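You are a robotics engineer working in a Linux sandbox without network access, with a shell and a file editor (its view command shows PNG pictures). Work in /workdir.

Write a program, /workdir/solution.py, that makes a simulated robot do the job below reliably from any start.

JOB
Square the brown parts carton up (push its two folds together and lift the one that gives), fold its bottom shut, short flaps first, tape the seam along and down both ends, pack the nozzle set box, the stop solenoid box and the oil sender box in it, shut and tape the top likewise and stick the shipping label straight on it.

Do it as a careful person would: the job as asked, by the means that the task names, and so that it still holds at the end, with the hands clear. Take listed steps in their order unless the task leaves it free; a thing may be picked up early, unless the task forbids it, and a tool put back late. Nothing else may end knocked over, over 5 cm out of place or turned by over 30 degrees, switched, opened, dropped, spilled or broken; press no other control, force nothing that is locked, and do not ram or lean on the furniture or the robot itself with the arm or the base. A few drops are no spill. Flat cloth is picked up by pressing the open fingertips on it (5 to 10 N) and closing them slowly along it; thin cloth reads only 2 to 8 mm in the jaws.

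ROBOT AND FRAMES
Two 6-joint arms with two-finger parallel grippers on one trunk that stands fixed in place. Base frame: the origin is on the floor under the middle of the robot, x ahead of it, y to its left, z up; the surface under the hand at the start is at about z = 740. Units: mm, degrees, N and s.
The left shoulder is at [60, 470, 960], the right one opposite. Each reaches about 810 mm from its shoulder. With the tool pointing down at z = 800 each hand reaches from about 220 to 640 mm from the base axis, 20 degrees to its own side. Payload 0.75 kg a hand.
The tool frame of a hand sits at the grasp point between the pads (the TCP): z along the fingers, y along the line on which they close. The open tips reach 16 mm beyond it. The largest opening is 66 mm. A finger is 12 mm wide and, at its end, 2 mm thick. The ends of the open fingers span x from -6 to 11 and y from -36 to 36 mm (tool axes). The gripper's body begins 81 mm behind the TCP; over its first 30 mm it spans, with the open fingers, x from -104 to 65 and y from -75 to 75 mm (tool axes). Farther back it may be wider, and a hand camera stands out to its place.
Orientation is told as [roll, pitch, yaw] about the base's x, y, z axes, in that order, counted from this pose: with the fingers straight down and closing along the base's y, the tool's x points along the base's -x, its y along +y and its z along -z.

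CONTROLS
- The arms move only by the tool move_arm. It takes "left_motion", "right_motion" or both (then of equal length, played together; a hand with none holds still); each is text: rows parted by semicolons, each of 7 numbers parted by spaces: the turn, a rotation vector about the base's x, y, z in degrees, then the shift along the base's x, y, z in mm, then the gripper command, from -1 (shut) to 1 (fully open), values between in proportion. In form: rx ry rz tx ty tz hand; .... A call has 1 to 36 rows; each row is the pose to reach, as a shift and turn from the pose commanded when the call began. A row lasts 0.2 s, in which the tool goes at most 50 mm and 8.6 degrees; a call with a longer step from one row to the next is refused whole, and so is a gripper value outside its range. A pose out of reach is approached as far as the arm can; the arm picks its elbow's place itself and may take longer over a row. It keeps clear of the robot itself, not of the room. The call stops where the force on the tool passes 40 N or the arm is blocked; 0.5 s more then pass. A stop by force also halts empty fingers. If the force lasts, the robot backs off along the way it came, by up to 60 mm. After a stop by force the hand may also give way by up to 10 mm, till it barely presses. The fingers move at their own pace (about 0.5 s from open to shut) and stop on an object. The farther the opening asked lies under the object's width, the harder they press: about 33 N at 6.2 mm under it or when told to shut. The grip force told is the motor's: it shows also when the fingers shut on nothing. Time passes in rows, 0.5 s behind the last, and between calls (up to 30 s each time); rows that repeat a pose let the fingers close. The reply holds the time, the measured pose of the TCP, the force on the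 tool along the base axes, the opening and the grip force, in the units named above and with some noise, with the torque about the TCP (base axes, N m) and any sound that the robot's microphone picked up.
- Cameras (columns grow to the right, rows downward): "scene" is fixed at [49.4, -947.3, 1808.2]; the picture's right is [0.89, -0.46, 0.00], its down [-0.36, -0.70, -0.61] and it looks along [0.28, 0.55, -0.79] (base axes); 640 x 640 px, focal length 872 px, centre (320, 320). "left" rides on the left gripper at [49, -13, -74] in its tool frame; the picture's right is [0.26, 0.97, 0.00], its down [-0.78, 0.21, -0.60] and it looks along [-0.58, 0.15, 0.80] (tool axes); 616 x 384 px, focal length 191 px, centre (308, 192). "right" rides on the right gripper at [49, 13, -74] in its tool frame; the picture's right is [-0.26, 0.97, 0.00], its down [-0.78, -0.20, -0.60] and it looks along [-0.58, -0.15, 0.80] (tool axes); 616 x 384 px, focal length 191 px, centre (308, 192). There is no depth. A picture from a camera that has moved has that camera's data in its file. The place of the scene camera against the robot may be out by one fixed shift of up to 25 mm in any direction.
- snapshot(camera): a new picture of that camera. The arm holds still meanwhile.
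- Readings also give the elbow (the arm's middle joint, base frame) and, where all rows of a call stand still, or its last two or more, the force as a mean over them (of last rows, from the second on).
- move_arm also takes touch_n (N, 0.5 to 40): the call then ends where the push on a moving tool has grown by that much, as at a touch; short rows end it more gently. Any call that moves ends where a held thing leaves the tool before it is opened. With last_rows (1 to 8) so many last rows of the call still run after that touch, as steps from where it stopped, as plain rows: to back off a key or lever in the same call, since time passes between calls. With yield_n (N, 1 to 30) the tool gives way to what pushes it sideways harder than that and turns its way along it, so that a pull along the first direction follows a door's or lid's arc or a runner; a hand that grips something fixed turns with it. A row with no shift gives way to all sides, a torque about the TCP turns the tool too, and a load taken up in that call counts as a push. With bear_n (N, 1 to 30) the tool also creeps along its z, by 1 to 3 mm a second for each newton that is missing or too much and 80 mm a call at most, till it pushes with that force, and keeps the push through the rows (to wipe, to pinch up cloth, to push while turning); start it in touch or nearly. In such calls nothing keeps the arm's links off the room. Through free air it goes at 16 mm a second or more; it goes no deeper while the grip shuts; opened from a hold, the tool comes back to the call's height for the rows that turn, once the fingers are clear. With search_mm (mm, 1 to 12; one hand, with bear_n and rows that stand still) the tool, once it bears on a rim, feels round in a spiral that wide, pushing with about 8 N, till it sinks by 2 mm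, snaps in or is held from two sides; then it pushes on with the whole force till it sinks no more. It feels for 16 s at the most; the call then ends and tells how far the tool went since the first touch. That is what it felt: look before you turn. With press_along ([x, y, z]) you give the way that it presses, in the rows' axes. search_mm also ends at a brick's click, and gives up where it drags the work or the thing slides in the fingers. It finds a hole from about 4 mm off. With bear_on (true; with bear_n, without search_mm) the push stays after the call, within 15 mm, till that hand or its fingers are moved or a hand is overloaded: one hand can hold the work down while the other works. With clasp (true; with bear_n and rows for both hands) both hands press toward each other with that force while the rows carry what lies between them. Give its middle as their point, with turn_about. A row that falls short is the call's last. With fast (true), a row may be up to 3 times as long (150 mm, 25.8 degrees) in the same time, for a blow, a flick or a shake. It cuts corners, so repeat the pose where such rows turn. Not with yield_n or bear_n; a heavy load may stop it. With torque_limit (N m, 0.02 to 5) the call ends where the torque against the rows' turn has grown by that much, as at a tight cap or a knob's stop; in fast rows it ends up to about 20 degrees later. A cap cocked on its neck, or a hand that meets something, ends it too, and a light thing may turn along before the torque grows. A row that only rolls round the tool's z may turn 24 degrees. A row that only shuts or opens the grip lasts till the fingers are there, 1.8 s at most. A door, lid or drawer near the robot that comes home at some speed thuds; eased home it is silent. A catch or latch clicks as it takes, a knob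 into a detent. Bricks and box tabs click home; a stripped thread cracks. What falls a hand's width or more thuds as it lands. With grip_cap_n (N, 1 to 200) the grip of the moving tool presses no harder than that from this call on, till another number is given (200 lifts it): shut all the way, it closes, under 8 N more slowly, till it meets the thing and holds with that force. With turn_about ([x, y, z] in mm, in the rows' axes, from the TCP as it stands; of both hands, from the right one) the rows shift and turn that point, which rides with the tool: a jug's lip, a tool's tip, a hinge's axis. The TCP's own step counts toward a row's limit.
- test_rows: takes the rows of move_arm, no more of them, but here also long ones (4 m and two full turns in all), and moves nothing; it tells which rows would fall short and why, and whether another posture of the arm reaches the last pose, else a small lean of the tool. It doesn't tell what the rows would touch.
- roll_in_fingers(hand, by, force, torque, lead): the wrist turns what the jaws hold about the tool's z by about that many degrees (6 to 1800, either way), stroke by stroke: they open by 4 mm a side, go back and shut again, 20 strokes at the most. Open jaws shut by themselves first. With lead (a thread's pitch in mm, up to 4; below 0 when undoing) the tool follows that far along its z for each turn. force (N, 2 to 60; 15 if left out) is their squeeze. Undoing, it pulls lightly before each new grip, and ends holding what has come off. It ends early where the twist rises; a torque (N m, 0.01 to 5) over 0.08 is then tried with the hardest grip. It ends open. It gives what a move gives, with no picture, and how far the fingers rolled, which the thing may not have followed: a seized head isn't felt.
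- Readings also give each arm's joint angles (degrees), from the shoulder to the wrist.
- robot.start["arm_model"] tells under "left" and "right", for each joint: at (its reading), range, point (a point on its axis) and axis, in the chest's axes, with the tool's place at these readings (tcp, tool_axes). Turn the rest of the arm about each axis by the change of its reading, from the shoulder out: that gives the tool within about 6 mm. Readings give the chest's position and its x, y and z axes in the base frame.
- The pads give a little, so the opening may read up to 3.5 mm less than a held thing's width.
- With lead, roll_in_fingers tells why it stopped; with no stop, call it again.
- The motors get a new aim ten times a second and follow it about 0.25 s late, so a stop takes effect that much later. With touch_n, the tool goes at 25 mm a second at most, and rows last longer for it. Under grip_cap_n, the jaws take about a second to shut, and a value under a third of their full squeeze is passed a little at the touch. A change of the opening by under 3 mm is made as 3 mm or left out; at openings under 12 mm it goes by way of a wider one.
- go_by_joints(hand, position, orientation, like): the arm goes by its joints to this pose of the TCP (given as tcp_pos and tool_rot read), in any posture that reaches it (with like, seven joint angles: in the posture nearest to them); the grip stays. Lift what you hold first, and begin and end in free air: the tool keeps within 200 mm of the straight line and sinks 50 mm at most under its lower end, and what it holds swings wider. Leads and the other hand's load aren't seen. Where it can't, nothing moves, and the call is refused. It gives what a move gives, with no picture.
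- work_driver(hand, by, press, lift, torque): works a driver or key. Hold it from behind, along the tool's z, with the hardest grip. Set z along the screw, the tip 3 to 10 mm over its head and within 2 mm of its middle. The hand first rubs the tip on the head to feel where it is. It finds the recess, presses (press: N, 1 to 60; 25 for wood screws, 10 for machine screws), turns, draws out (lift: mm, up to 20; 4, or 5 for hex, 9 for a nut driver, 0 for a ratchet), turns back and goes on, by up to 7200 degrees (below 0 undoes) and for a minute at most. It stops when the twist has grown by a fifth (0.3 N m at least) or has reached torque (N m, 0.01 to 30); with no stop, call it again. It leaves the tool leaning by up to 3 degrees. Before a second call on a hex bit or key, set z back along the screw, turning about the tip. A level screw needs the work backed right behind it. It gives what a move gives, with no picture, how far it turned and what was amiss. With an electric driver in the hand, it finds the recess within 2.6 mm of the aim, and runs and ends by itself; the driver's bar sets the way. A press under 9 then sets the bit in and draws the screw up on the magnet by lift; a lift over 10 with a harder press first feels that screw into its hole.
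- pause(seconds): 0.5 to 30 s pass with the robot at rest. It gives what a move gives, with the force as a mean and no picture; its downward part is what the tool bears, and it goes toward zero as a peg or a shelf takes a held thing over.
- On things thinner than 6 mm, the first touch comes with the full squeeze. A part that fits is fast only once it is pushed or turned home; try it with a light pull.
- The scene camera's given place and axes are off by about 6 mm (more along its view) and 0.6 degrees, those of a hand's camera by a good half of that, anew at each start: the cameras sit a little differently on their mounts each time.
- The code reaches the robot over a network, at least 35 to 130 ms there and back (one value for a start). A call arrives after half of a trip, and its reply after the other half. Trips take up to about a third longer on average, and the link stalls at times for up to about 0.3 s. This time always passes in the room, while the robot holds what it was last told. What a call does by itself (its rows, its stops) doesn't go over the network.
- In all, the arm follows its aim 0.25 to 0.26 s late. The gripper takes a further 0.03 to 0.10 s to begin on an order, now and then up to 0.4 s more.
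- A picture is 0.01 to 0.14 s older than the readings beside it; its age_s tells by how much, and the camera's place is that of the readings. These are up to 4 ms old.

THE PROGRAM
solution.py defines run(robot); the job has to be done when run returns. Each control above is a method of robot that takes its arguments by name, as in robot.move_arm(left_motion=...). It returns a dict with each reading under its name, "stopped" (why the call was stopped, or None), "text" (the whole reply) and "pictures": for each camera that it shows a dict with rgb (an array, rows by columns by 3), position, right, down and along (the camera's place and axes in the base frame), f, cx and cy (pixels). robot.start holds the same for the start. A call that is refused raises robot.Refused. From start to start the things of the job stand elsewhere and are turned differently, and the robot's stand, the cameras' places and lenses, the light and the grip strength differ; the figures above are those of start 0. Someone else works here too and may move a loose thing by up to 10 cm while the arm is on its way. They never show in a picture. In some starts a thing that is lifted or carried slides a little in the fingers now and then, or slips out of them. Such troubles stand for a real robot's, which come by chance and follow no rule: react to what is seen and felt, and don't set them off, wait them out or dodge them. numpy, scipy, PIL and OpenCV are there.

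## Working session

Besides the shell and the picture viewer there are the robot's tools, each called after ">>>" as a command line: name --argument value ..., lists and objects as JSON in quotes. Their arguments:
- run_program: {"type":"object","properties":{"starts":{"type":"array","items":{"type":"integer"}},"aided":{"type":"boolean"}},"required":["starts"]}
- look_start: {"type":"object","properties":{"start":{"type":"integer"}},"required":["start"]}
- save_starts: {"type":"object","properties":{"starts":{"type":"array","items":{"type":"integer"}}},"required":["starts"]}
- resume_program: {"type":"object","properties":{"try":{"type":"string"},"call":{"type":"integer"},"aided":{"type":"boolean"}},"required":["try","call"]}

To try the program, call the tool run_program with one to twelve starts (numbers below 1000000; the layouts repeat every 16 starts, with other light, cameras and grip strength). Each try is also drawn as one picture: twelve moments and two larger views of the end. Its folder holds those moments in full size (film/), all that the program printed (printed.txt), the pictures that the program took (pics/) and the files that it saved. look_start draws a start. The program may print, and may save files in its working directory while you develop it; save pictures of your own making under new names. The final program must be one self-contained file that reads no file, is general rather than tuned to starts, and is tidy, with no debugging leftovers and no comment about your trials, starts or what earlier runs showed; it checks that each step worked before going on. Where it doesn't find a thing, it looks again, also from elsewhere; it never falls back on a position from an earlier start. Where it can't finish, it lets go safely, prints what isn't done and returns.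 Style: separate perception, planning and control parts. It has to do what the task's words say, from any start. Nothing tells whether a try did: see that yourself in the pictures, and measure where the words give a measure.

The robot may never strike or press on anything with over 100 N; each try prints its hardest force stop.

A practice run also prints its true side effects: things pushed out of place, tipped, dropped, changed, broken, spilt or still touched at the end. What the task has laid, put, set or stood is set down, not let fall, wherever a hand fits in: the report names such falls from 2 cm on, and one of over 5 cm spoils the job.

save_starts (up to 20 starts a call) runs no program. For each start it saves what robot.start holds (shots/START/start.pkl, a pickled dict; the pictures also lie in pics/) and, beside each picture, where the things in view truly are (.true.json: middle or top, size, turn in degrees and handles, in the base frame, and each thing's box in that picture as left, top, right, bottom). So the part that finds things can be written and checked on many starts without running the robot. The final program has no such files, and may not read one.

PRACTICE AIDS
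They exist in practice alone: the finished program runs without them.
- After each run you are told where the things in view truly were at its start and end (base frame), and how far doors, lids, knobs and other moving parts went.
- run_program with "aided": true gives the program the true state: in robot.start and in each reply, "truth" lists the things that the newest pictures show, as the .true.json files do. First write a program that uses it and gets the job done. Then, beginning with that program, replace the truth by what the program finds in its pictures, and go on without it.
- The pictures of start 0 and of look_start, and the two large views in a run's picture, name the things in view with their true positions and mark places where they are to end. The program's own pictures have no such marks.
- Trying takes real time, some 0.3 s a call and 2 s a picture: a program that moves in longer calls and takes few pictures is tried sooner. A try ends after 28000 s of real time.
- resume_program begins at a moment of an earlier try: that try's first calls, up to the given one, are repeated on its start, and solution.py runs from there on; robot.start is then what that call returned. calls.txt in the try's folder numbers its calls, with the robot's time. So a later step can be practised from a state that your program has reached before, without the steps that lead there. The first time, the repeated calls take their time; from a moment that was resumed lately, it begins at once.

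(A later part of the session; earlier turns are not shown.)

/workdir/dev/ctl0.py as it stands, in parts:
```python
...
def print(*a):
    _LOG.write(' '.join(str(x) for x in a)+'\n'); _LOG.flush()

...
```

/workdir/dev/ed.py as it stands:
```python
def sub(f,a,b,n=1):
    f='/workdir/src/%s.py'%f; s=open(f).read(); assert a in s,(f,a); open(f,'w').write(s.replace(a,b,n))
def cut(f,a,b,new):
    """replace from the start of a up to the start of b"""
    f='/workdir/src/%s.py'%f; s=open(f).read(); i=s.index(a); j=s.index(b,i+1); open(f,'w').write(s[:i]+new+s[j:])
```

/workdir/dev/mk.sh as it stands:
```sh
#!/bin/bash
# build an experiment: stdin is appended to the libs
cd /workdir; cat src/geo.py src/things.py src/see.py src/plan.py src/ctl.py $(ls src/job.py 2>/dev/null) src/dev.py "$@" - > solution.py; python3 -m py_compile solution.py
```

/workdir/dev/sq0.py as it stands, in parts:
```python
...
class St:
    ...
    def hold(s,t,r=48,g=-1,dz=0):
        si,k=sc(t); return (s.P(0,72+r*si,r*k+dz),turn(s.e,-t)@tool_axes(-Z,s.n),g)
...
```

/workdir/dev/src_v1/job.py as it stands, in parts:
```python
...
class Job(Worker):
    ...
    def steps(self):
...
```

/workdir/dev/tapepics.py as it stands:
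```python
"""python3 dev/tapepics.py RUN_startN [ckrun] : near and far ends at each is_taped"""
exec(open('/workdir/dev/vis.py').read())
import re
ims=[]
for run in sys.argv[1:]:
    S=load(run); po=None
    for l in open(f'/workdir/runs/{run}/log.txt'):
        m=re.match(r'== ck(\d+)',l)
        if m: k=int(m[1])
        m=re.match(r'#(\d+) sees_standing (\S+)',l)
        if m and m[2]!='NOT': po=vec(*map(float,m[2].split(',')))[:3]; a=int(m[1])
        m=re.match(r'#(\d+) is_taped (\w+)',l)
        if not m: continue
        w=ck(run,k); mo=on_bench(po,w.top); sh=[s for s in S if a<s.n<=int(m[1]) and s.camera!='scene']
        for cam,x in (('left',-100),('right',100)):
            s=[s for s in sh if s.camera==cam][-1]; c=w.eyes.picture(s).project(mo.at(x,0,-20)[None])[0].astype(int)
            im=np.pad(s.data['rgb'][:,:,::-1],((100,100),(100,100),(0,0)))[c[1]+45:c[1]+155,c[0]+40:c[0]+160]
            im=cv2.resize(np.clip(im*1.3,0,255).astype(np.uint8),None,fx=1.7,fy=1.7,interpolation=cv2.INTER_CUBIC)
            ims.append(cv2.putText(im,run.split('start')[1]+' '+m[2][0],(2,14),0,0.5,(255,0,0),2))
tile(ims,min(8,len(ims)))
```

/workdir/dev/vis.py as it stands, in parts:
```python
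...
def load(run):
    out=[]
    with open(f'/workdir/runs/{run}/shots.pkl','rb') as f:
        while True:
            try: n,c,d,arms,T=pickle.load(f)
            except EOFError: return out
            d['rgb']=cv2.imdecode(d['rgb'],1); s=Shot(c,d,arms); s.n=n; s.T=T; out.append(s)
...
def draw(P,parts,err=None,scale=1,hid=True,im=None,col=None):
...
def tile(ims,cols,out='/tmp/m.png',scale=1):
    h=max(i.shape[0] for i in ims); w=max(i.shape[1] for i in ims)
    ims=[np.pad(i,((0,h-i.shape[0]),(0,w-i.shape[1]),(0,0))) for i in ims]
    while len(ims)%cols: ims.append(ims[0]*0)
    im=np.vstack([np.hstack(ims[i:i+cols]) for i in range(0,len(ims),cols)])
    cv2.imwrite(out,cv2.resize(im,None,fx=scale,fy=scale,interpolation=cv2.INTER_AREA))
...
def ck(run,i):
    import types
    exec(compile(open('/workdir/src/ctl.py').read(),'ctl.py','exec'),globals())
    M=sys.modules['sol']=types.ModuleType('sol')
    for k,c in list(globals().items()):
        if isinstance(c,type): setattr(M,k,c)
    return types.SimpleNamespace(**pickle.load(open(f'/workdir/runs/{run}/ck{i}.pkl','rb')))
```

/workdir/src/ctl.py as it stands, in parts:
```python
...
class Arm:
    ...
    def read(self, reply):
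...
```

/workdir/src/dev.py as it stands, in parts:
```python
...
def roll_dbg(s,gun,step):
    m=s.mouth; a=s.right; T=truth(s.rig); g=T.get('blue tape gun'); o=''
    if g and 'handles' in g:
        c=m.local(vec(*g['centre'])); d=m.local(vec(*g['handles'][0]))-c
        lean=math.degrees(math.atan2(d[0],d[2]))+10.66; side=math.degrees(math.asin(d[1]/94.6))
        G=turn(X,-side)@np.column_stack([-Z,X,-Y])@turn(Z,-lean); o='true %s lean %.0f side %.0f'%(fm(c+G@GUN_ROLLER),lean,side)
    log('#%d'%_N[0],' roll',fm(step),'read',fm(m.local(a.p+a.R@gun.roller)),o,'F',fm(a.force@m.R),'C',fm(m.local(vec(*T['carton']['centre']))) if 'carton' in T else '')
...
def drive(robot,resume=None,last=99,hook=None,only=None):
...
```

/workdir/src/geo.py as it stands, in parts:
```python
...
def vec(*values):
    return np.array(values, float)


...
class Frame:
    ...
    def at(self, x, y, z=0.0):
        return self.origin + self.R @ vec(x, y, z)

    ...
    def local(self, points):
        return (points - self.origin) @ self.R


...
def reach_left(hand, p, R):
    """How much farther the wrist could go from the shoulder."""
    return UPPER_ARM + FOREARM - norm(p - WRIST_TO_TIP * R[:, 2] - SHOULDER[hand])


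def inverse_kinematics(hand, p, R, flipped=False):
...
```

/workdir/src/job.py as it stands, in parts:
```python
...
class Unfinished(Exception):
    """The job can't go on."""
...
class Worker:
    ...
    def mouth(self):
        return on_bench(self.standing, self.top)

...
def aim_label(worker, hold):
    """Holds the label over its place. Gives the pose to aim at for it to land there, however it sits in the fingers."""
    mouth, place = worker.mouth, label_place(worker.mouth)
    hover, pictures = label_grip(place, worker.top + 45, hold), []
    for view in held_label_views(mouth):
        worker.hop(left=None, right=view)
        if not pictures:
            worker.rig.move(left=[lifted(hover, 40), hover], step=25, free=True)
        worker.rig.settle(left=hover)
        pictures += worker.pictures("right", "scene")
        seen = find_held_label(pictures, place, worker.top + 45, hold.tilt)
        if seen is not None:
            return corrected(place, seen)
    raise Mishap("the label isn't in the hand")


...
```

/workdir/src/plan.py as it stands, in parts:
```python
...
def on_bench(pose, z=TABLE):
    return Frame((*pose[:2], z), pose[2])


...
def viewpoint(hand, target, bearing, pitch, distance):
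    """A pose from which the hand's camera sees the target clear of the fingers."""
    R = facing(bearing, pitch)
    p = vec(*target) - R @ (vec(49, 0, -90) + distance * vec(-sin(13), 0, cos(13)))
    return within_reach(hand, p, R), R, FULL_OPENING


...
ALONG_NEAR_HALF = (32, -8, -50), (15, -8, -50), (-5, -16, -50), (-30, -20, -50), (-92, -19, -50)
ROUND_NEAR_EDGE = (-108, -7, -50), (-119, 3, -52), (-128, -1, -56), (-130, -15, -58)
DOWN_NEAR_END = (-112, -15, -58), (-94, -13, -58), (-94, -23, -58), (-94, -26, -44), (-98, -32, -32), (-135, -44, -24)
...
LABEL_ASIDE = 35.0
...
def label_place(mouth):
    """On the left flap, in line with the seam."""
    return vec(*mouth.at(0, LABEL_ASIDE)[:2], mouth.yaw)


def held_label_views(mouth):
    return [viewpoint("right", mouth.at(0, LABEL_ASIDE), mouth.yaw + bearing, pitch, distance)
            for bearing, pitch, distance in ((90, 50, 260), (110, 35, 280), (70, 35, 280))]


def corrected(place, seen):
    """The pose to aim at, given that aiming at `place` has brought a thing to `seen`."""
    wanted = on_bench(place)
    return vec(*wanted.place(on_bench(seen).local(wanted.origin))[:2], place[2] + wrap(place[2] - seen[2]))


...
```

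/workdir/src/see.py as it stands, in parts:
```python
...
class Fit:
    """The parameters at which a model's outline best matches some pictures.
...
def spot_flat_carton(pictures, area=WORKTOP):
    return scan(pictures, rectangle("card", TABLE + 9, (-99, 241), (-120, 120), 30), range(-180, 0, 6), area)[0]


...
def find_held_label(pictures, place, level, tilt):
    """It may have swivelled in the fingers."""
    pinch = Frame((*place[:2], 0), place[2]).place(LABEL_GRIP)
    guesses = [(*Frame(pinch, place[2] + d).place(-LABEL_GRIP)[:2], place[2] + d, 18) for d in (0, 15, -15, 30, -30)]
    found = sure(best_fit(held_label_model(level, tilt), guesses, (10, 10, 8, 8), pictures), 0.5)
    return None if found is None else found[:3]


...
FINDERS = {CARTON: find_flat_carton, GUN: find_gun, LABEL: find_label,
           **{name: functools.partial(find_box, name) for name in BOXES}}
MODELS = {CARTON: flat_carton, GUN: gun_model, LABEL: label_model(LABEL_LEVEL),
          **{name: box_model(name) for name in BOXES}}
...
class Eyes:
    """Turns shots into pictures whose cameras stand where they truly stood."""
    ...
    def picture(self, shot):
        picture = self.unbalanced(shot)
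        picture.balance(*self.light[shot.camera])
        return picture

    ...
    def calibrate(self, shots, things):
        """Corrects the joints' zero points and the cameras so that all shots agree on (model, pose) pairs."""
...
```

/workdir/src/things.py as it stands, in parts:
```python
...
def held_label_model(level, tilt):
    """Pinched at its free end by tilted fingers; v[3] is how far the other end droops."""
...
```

```bash
cd /workdir && python3 - <<'EOF'
exec(open('/workdir/dev/ed.py').read())
cut('plan','def held_label_views(','def corrected','''def held_label_views(mouth):
    """From above for its heading, and from the side for its droop."""
    return [viewpoint("right", mouth.at(0, LABEL_ASIDE, 35), mouth.yaw + bearing, pitch, distance)
            for bearing, pitch, distance in ((90, 40, 240), (90, 5, 230), (115, 20, 240), (65, 20, 240))]


''')
sub('job','''        seen = find_held_label(pictures, place, worker.top + 45, hold.tilt)
        if seen is not None:''','''        seen = find_held_label(pictures, place, worker.top + 45, hold.tilt) if len(pictures) > 2 else None
        if seen is not None:''')
EOF
dev/mk.sh <<'EOF'
def run(robot):
    drive(robot,resume=('111_start26' if robot.start['t']>950 else '108_start2',15),last=15)
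EOF
python3 dev/fake.py 2 2>&1 | tail -1 | cut -c1-100; cat > /tmp/a.py <<'EOF'
exec(open('/workdir/dev/vis.py').read())
m=on_bench((360,-70,-19),844.5)
for p in held_label_views(m): print(m.local(p[0]).round(), inverse_kinematics('right',*p[:2]).round(), round(reach_left('right',*p[:2])))
EOF
python3 /tmp/a.py
```

```text
2 | == ck17 @317 t=702 END | takes 4 | ['8,15'] | ck2:DIP r 24,-23,118,21,63,-46 > 87,6,101,-54,77,1
[ -0. -61. 142.] [ 42.  -4. 116.  32.  36. -50.] 237
[ -0.  21. 168.] [ 53.  31.  52.   2.  93. -18.] 37
[ 23. -14. 168.] [ 43.  17.  75.  16.  76. -55.] 92
[-23. -14. 168.] [57. 10. 86. -4. 65. 12.] 125
```

>>> resume_program --try "108_start2" --call 402 --aided true

```text
start 2: the program ran to its end; ended at 780 s after 66 calls; force stops 0; side effects: none; picture: runs/114_start2/film.png
truly, at the start (base frame, mm): brown parts carton middle [390.0, -63.0, 742.0], turned -94.0 degrees; nozzle set box middle [224.0, 260.0, 756.0], turned 66.0 degrees; brown parts carton inside top [346.0, -60.0, 813.0], turned -94.0 degrees; stop solenoid box middle [317.0, 104.0, 762.0], turned -113.0 degrees; oil sender box middle [335.0, 281.0, 760.0], turned -20.0 degrees; shipping label middle [449.0, 228.0, 815.0], turned -58.0 degrees; label feeder middle [477.0, 245.0, 777.0], turned -58.0 degrees; brown parts carton left bottom flap middle [310.0, -28.0, 748.0], turned to 0.0 degrees (shut 90.0, open 0.0); brown parts carton front bottom flap middle [304.0, -57.0, 742.0], turned to 0.0 degrees (shut 90.0, open 0.0); brown parts carton back bottom flap middle [294.0, -197.0, 751.0], turned to 0.0 degrees (shut 90.0, open 0.0); brown parts carton left wall middle [393.0, -33.0, 748.0], turned to 2.0 degrees (shut 90.0, open 0.0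); brown parts carton back wall middle [381.0, -203.0, 751.0], turned to 178.0 degrees (shut 90.0, open 0.0); brown parts carton left top flap middle [475.0, -39.0, 748.0], turned to 0.0 degrees (shut 90.0, open 0.0); brown parts carton front top flap middle [477.0, -70.0, 742.0], turned to 0.0 degrees (shut 90.0, open 0.0); brown parts carton back top flap middle [467.0, -209.0, 751.0], turned to 0.0 degrees (shut 90.0, open 0.0)
truly, at the end (base frame, mm): brown parts carton middle [388.0, -5.0, 792.0], turned -19.0 degrees; shipping label middle [379.0, -40.0, 845.0], turned -110.0 degrees; brown parts carton back top flap middle [358.0, -109.0, 843.0], turned to 89.9 degrees (shut 90.0, open 0.0); brown parts carton left top flap middle [305.0, -51.0, 839.0], turned to 90.0 degrees (shut 90.0, open 0.0); brown parts carton back wall middle [346.0, -143.0, 792.0], turned to 92.4 degrees (shut 90.0, open 0.0); brown parts carton right top flap middle [429.0, -97.0, 839.0], turned to 90.0 degrees (shut 90.0, open 0.0); brown parts carton front top flap middle [376.0, -39.0, 843.0], turned to 90.3 degrees (shut 90.0, open 0.0); brown parts carton left wall middle [271.0, -41.0, 792.0], turned to 87.6 degrees (shut 90.0, open 0.0); brown parts carton right wall middle [463.0, -107.0, 792.0], turned to 87.6 degrees (shut 90.0, open 0.0); label feeder middle [476.0, 248.0, 777.0], turned -58.0 degrees; blue tape gun middle [410.0, -508.0, 769.0], turned 28.0 degrees
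truly, parts that move: brown parts carton left bottom flap turns from 90 (shut) to 0 (open) degrees: 0 at the start, 0 to 172 on the way, 89.7 at the end; brown parts carton front bottom flap turns from 90 (shut) to 0 (open) degrees: 0 at the start, 0 to 90.5 on the way, 90 at the end; brown parts carton back bottom flap turns from 90 (shut) to 0 (open) degrees: 0 at the start, 0 to 90.5 on the way, 90 at the end; brown parts carton left wall turns from 90 (shut) to 0 (open) degrees: 2 at the start, 2 to 135 on the way, 87.6 at the end; brown parts carton back wall turns from 90 (shut) to 0 (open) degrees: 178 at the start, 45 to 178 on the way, 92.4 at the end; brown parts carton left top flap turns from 90 (shut) to 0 (open) degrees: 0 at the start, 0 to 134.7 on the way, 90 at the end; brown parts carton front top flap turns from 90 (shut) to 0 (open) degrees: 0 at the start, -112.4 to 90.4 on the way, 90.3 at the end; brown parts carton back top flap turns from 90 (shut) to 0 (open) degrees: 0 at the start, -115.5 to 90.3 on the way, 89.9 at the end
```

```bash
cd /workdir && cat runs/114_start2/log.txt | cut -c1-200; cat > /tmp/a.py <<'EOF'
exec(open('/workdir/dev/vis.py').read())
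S=load('114_start2'); w=ck('114_start2',15); place=label_place(on_bench(w.standing,844.5))
sh=[s for s in S if s.camera=='right'][2:4]
P=[w.eyes.picture(s) for s in sh]
f=Fit(held_label_model(889.5,8),(*place,18),(10,10,8,8),P); print(f.values-(*place,0),f.sigma,f.seen,f.matched)
tile([draw(p,held_label_model(889.5,8)(f.values),f.errors[i],1.5) for i,p in enumerate(P)],2)
EOF
python3 /tmp/a.py
```

```text
== ck15 @402 t=701.9 stick_label
#407 locate label 449,236,32 err 1,6,0
#407 label_hold 8,15 
  DIP l -12,-13,123,32,67,-90 > 23,-5,160,-23,-59,99 978/905/961 take_label
#411 glance label right 449,236,32 err 1,6,0
#436 aim_label 1,1,-2 true -3,30,30 y-0 t18
#464 sees_standing 370,-69,-18,82,98,88,87 true 367,-74,-17 b90 f90 l90 r90 w88
#468 find_stuck_label 0,2,-1
# true -1,31,0 y-2 t0
== ck16 @468 t=779.4 return_gun
[-0.6 -2.5  2.8 19.4] [1.3 1.4 0.8 2. ] [44, 54] [34, 49]
```

View /tmp/m.png

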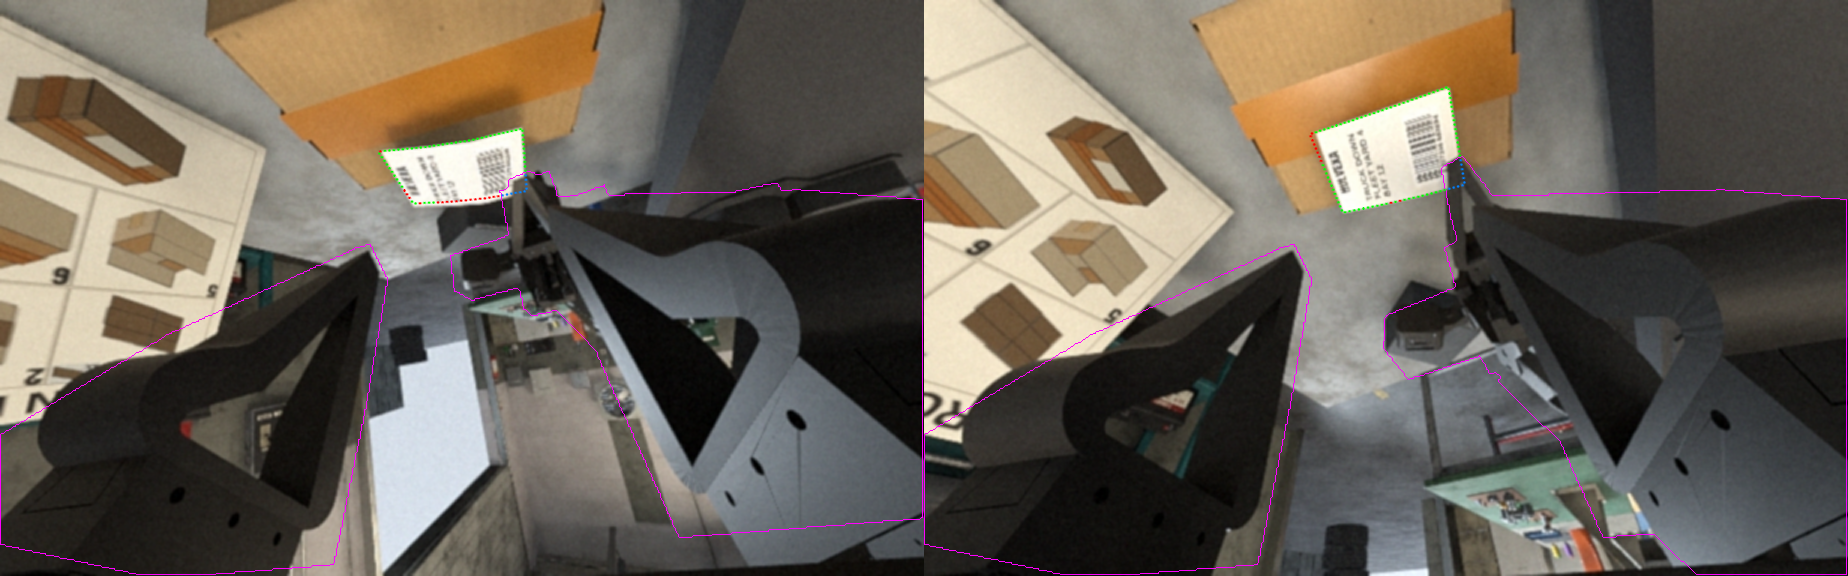

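```bash
cd /workdir && cat > /tmp/a.py <<'EOF'
exec(open('/workdir/dev/vis.py').read())
import resource
rss=lambda t:print(t,resource.getrusage(0).ru_maxrss//1024)
rss('imports')
shots=load('111_start19')[:14]; rss('loaded')
eyes=Eyes(shots); rss('eyes')
eyes.calibrate(shots, [(flat_carton, spot_flat_carton([eyes.picture(shot) for shot in shots]))]); rss('cal')
pictures = [eyes.picture(shot) for shot in shots]
found = {name: finder(pictures) for name, finder in FINDERS.items()}; rss('find')
fit = eyes.calibrate(shots, [(MODELS[name], pose) for name, pose in found.items()]); rss('cal2')
print(shots[0].data['rgb'].dtype)
EOF
python3 /tmp/a.py; head -20 src/geo.py; python3 dev/tapepics.py 111_start27 111_start28; python3 dev/sum.py 111 27 28 -k 5;  python3 dev/sum.py 111 27 -k 14
```

```text
imports 95
loaded 122
eyes 131
cal 241
find 311
cal2 517
uint8
import collections
import contextlib
import functools
import itertools
import math
import re

import cv2
import numpy as np
from scipy.optimize import least_squares
from scipy.spatial.transform import Rotation

# ======================================================================================
# Geometry
# ======================================================================================

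X, Y, Z = np.eye(3)
TOOL_DOWN = np.diag([-1.0, 1.0, -1.0])


--- 27 ck17 @678 t=1306.8 END 
[5@149] #153 locate tape 408,-613,2 err -1,-1,2; #172 held_gun 0,3,4,-0,2,-0; #176 press l lag14 depth14 F16; SND#178 rip, rip; #183 press l lag14 depth14 F13; SND#187 rip, rip, rip, rip, rip; SND#189 snap, rip, snap; #210 356,-67,-22,105,90,113,120 T356,-68,-22 b90 f91 l98 r97 w89; #221 is_taped False; #226 locate tape 422,-617,1 err -1,-1,2; #245 held_gun 2,3,2,-0,2,-0; #249 press l lag14 depth14 F15; SND#251 rip, rip; #256 press l lag14 depth14 F13; STOP#258 None ["right OOR: row 3 (row 3: the arm can't take that pose from this posture; short by 16.0 mm and ; SND#260 rip, rip, rip, rip, rip, rip; SND#262 rip, rip, snap; #283 358,-70,-22,85,85,131,106 T358,-70,-23 b90 f91 l98 r97 w89; #288 is_taped True;
--- 28 ck17 @663 t=1300.8 END 
[5@209] #213 locate tape 445,-527,31 err -2,-4,0; #234 held_gun -1,1,2,0,2,-0; #238 press l lag14 depth14 F18; SND#240 rip; #245 press l lag14 depth14 F15; SND#249 rip, rip, rip, rip, rip, rip; SND#251 snap, rip, snap; #272 358,-65,-23,84,90,117,104 T356,-62,-24 b90 f91 l100 r100 w88; #283 is_taped False; #288 locate tape 455,-527,30 err -2,-4,-1; #309 held_gun 2,0,5,-0,5,1; #313 press l lag14 depth14 F18; SND#315 rip; #320 press l lag14 depth14 F16; SND#324 rip, rip, rip, rip; SND#326 rip, rip, snap; #347 360,-68,-23,84,90,116,121 T358,-64,-24 b90 f91 l100 r100 w88; #352 is_taped True;
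--- 27 ck17 @678 t=1306.8 END 
[14@446] #450 locate tape 434,-617,3 err -0,1,3; #470 held_gun 2,2,4,-0,3,0; #474 press l lag14 depth14 F20; SND#476 rip, rip; #481 press l lag14 depth14 F16; STOP#483 None ["right OOR: row 3 (row 3: the arm can't take that pose from this posture; short by 17.0 mm and ; SND#485 rip, rip, rip, rip, rip; SND#488 snap, rip, rip, snap; #508 363,-68,-15,83,90,90,118 T362,-66,-15 b90 f90 l90 r90 w89; #519 is_taped False; #524 locate tape 443,-623,3 err -1,-0,2; #545 held_gun 0,2,2,-1,1,0; #549 press l lag14 depth14 F18; SND#551 rip, rip; #556 press l lag14 depth14 F16; SND#560 rip, rip, rip, rip, rip; SND#562 rip, rip, snap; #582 364,-70,-15,104,104,129,103 T364,-70,-15 b90 f90 l90 r90 w89; #587 is_taped True;
```

View /tmp/m.png

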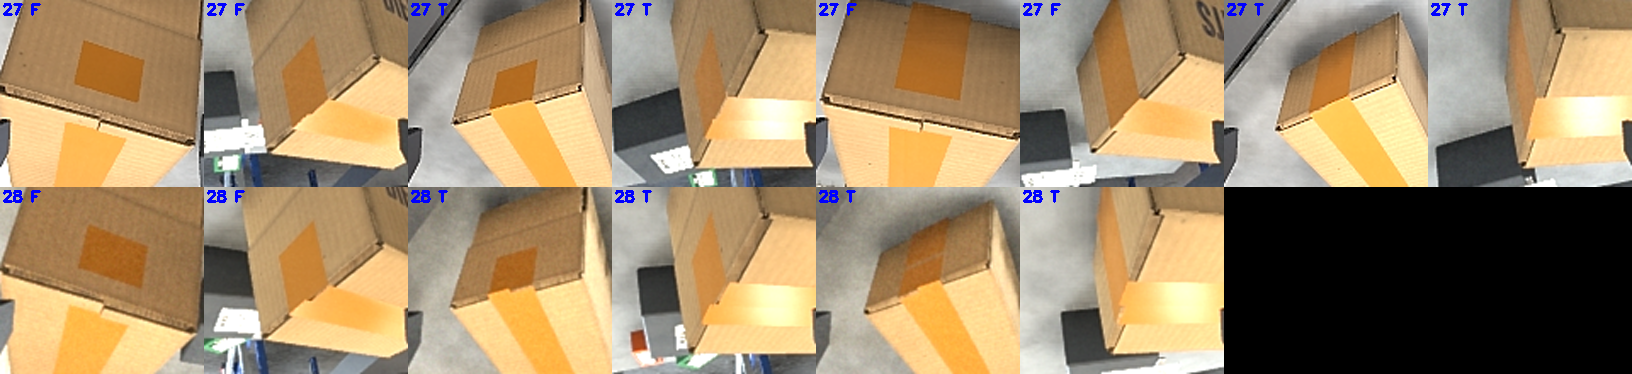

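```bash
cd /workdir && dev/mk.sh <<'EOF'
def run(robot):
    global roll
    roll0=roll
    def roll(w,gun,*steps,**o):
        if steps[0] in (ROUND_NEAR_EDGE[0],DOWN_NEAR_END[0]):
            prev=ALONG_NEAR_HALF[-1] if steps[0]==ROUND_NEAR_EDGE[0] else ROUND_NEAR_EDGE[-1]
            if steps[0]==ROUND_NEAR_EDGE[0]: roll_dbg(w,gun,prev)
            for s in steps:
                for t in (vec(*prev)/2+vec(*s)/2,vec(*s)):
                    roll0(w,gun,t,**o); roll_dbg(w,gun,t)
                prev=s
            if steps[0]==DOWN_NEAR_END[0]: raise Unfinished('x')
        else: roll0(w,gun,*steps,**o)
    drive(robot,resume=('111_start27',5) if robot.start['t']<300 else ('111_start28',5),last=5)
EOF
grep -h "ck5" runs/111_start2[78]/log.txt
```

```text
== ck5 @149 t=282.2 tape_seam
== ck5 @209 t=397.2 tape_seam
```

>>> resume_program --try "111_start27" --call 149 --aided true

```text
start 27: the program ran to its end; ended at 390 s after 81 calls; force stops 0; side effects: pk carton front bottom is still touched; pk gun is still touched; picture: runs/115_start27/film.png
truly, at the start (base frame, mm): brown parts carton middle [395.0, -170.0, 742.0], turned -96.0 degrees; nozzle set box middle [367.0, 68.0, 756.0], turned 111.0 degrees; brown parts carton inside top [350.0, -165.0, 813.0], turned -96.0 degrees; stop solenoid box middle [570.0, -69.0, 762.0], turned -94.0 degrees; oil sender box middle [401.0, 187.0, 760.0], turned -180.0 degrees; shipping label middle [493.0, 116.0, 815.0], turned -82.0 degrees; brown parts carton left wall middle [398.0, -140.0, 748.0], turned to 2.0 degrees (shut 90.0, open 0.0); brown parts carton left top flap middle [480.0, -149.0, 748.0], turned to 0.0 degrees (shut 90.0, open 0.0); brown parts carton front top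 flap middle [481.0, -179.0, 742.0], turned to 0.0 degrees (shut 90.0, open 0.0); brown parts carton back wall middle [380.0, -309.0, 751.0], turned to 178.0 degrees (shut 90.0, open 0.0); brown parts carton back top flap middle [466.0, -318.0, 751.0], turned to 0.0 degrees (shut 90.0, open 0.0); brown parts carton left bottom flap middle [316.0, -132.0, 748.0], turned to 0.0 degrees (shut 90.0, open 0.0); brown parts carton front bottom flap middle [309.0, -161.0, 742.0], turned to 0.0 degrees (shut 90.0, open 0.0); brown parts carton right wall middle [377.0, -339.0, 744.0], turned to 2.0 degrees (shut 90.0, open 0.0); brown parts carton back bottom flap middle [294.0, -300.0, 751.0], turned to 0.0 degrees (shut 90.0, open 0.0); brown parts carton right top flap middle [459.0, -348.0, 744.0], turned to -0.0 degrees (shut 90.0, open 0.0)
truly, at the end (base frame, mm): nozzle set box middle [309.0, 239.0, 756.0], turned 90.0 degrees; brown parts carton inside top [357.0, -68.0, 906.0], turned 158.0 degrees; stop solenoid box middle [489.0, 268.0, 762.0], turned -90.0 degrees; brown parts carton front bottom flap middle [371.0, -35.0, 912.0], turned to 90.7 degrees (shut 90.0, open 0.0); brown parts carton left bottom flap middle [418.0, -92.0, 903.0], turned to 97.9 degrees (shut 90.0, open 0.0); blue tape gun middle [215.0, -19.0, 1007.0], turned -26.0 degrees; brown parts carton back bottom flap middle [341.0, -101.0, 912.0], turned to 90.4 degrees (shut 90.0, open 0.0); brown parts carton left wall middle [450.0, -106.0, 861.0], turned to 88.7 degrees (shut 90.0, open 0.0); brown parts carton right bottom flap middle [294.0, -44.0, 904.0], turned to 97.4 degrees (shut 90.0, open 0.0); brown parts carton back wall middle [328.0, -134.0, 861.0], turned to 91.3 degrees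 (shut 90.0, open 0.0); brown parts carton right wall middle [261.0, -30.0, 861.0], turned to 88.7 degrees (shut 90.0, open 0.0); brown parts carton left top flap middle [450.0, -106.0, 779.0], turned to 0.2 degrees (shut 90.0, open 0.0); brown parts carton back top flap middle [328.0, -134.0, 775.0], turned to 0.5 degrees (shut 90.0, open 0.0); brown parts carton right top flap middle [261.0, -30.0, 779.0], turned to 0.0 degrees (shut 90.0, open 0.0); label feeder middle [526.0, 120.0, 777.0], turned -82.0 degrees
truly, parts that move: brown parts carton left wall turns from 90 (shut) to 0 (open) degrees: 2 at the start, 2 to 135 on the way, 88.7 at the end; brown parts carton left top flap turns from 90 (shut) to 0 (open) degrees: 0 at the start, 0 to 0.4 on the way, 0.2 at the end; brown parts carton front top flap turns from 90 (shut) to 0 (open) degrees: 0 at the start, -0.3 to 0.7 on the way, -0.1 at the end; brown parts carton back wall turns from 90 (shut) to 0 (open) degrees: 178 at the start, 45 to 178 on the way, 91.3 at the end; brown parts carton back top flap turns from 90 (shut) to 0 (open) degrees: 0 at the start, -0.9 to 1.6 on the way, 0.5 at the end; brown parts carton left bottom flap turns from 90 (shut) to 0 (open) degrees: 0 at the start, 0 to 172 on the way, 97.9 at the end; brown parts carton front bottom flap turns from 90 (shut) to 0 (open) degrees: 0 at the start, -0.1 to 90.7 on the way, 90.7 at the end; brown parts carton right wall turns from 90 (shut) to 0 (open) degrees: 2 at the start, 2 to 135 on the way, 88.7 at the end
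```

```bash
cd /workdir; cat runs/115_start27/log.txt | cut -c1-220 | tail -60; wc -l src/*.py
```

```text
== ck5 @149 t=283.1 tape_seam
#153 locate tape 408,-613,2 err -1,-1,2
#157 glance tape right 410,-612,-0 err 1,-0,-0
#174 find_held_gun -0,3,3,-0,2,-1 
#178 press l lag14 depth14 F16
  SND#180 ['heard: rip, rip']
  SND#181 ['heard: rip, rip, rip']
  SND#182 ['heard: rip']
#185 press l lag14 depth14 F14
  SND#189 ['heard: rip, rip, rip, rip, rip']
#190  roll -92,-19,-50 read -81,3,-3 true -63,-6,10 lean -60 side -0 F 4,-4,3 C 
  SND#191 ['heard: rip']
#192  roll -100,-13,-50 read -93,2,-3 true -75,-9,9 lean -59 side 1 F 4,-4,-0 C 
#194  roll -108,-7,-50 read -102,0,-0 true -85,-8,10 lean -59 side -0 F 4,-4,-2 C 
#196  roll -114,-2,-51 read -109,0,5 true -96,-9,10 lean -57 side 0 F 4,-5,-3 C 
#198  roll -119,3,-52 read -117,-2,3 true -118,-12,-6 lean -51 side 1 F 4,-4,-4 C 
#200  roll -124,1,-54 read -122,-1,1 true -124,-12,-8 lean -52 side 1 F 4,-6,-4 C 
#202  roll -128,-1,-56 read -126,-1,-1 true -127,-12,-9 lean -55 side 1 F 4,-5,-4 C 
#204  roll -129,-8,-57 read -127,-2,-9 true -127,-12,-19 lean -56 side 1 F 0,-1,-3 C 
#206  roll -130,-15,-58 read -129,-4,-16 true -129,-12,-24 lean -57 side 1 F 0,0,-2 C 
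#208  roll -121,-15,-58 read -120,-1,-18 true -120,-10,-27 lean -57 side 1 F -4,7,-5 C 
#210  roll -112,-15,-58 read -116,0,-17 true -117,-11,-27 lean -56 side 1 F -8,6,-5 C 
  SND#211 ['heard: snap, rip']
#212  roll -103,-14,-58 read -111,1,-17 true -118,-11,-32 lean -53 side 1 F -9,5,-4 C 
#214  roll -94,-13,-58 read -103,1,-16 true -118,-12,-38 lean -50 side 1 F -8,5,-4 C 
#216  roll -94,-18,-58 read -103,1,-19 true -118,-13,-40 lean -50 side 1 F -6,0,0 C 
  SND#217 ['heard: rip']
#218  roll -94,-23,-58 read -103,1,-24 true -118,-13,-46 lean -49 side 1 F -7,-0,0 C 
#220  roll -94,-24,-51 read -100,-0,-29 true -119,-13,-50 lean -43 side 1 F -7,5,-5 C 
  SND#221 ['heard: snap']
#222  roll -94,-26,-44 read -99,-1,-31 true -120,-14,-50 lean -36 side 2 F -7,4,-4 C 
#224  roll -96,-29,-38 read -100,-1,-33 true -123,-14,-50 lean -29 side 2 F -4,5,-5 C 
#226  roll -98,-32,-32 read -100,0,-35 true -125,-14,-50 lean -24 side 2 F -5,6,-3 C 
#228  roll -116,-38,-28 read -113,-1,-40 true -139,-11,-53 lean -21 side 1 F -1,-1,-8 C 
#230  roll -135,-44,-24 read -131,-0,-45 true -156,-9,-58 lean -17 side 1 F -1,1,-8 C 
UNFINISHED x
   183 src/ctl.py
   154 src/dev.py
   155 src/geo.py
   773 src/job.py
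   581 src/plan.py
   536 src/see.py
   166 src/things.py
  2548 total
```

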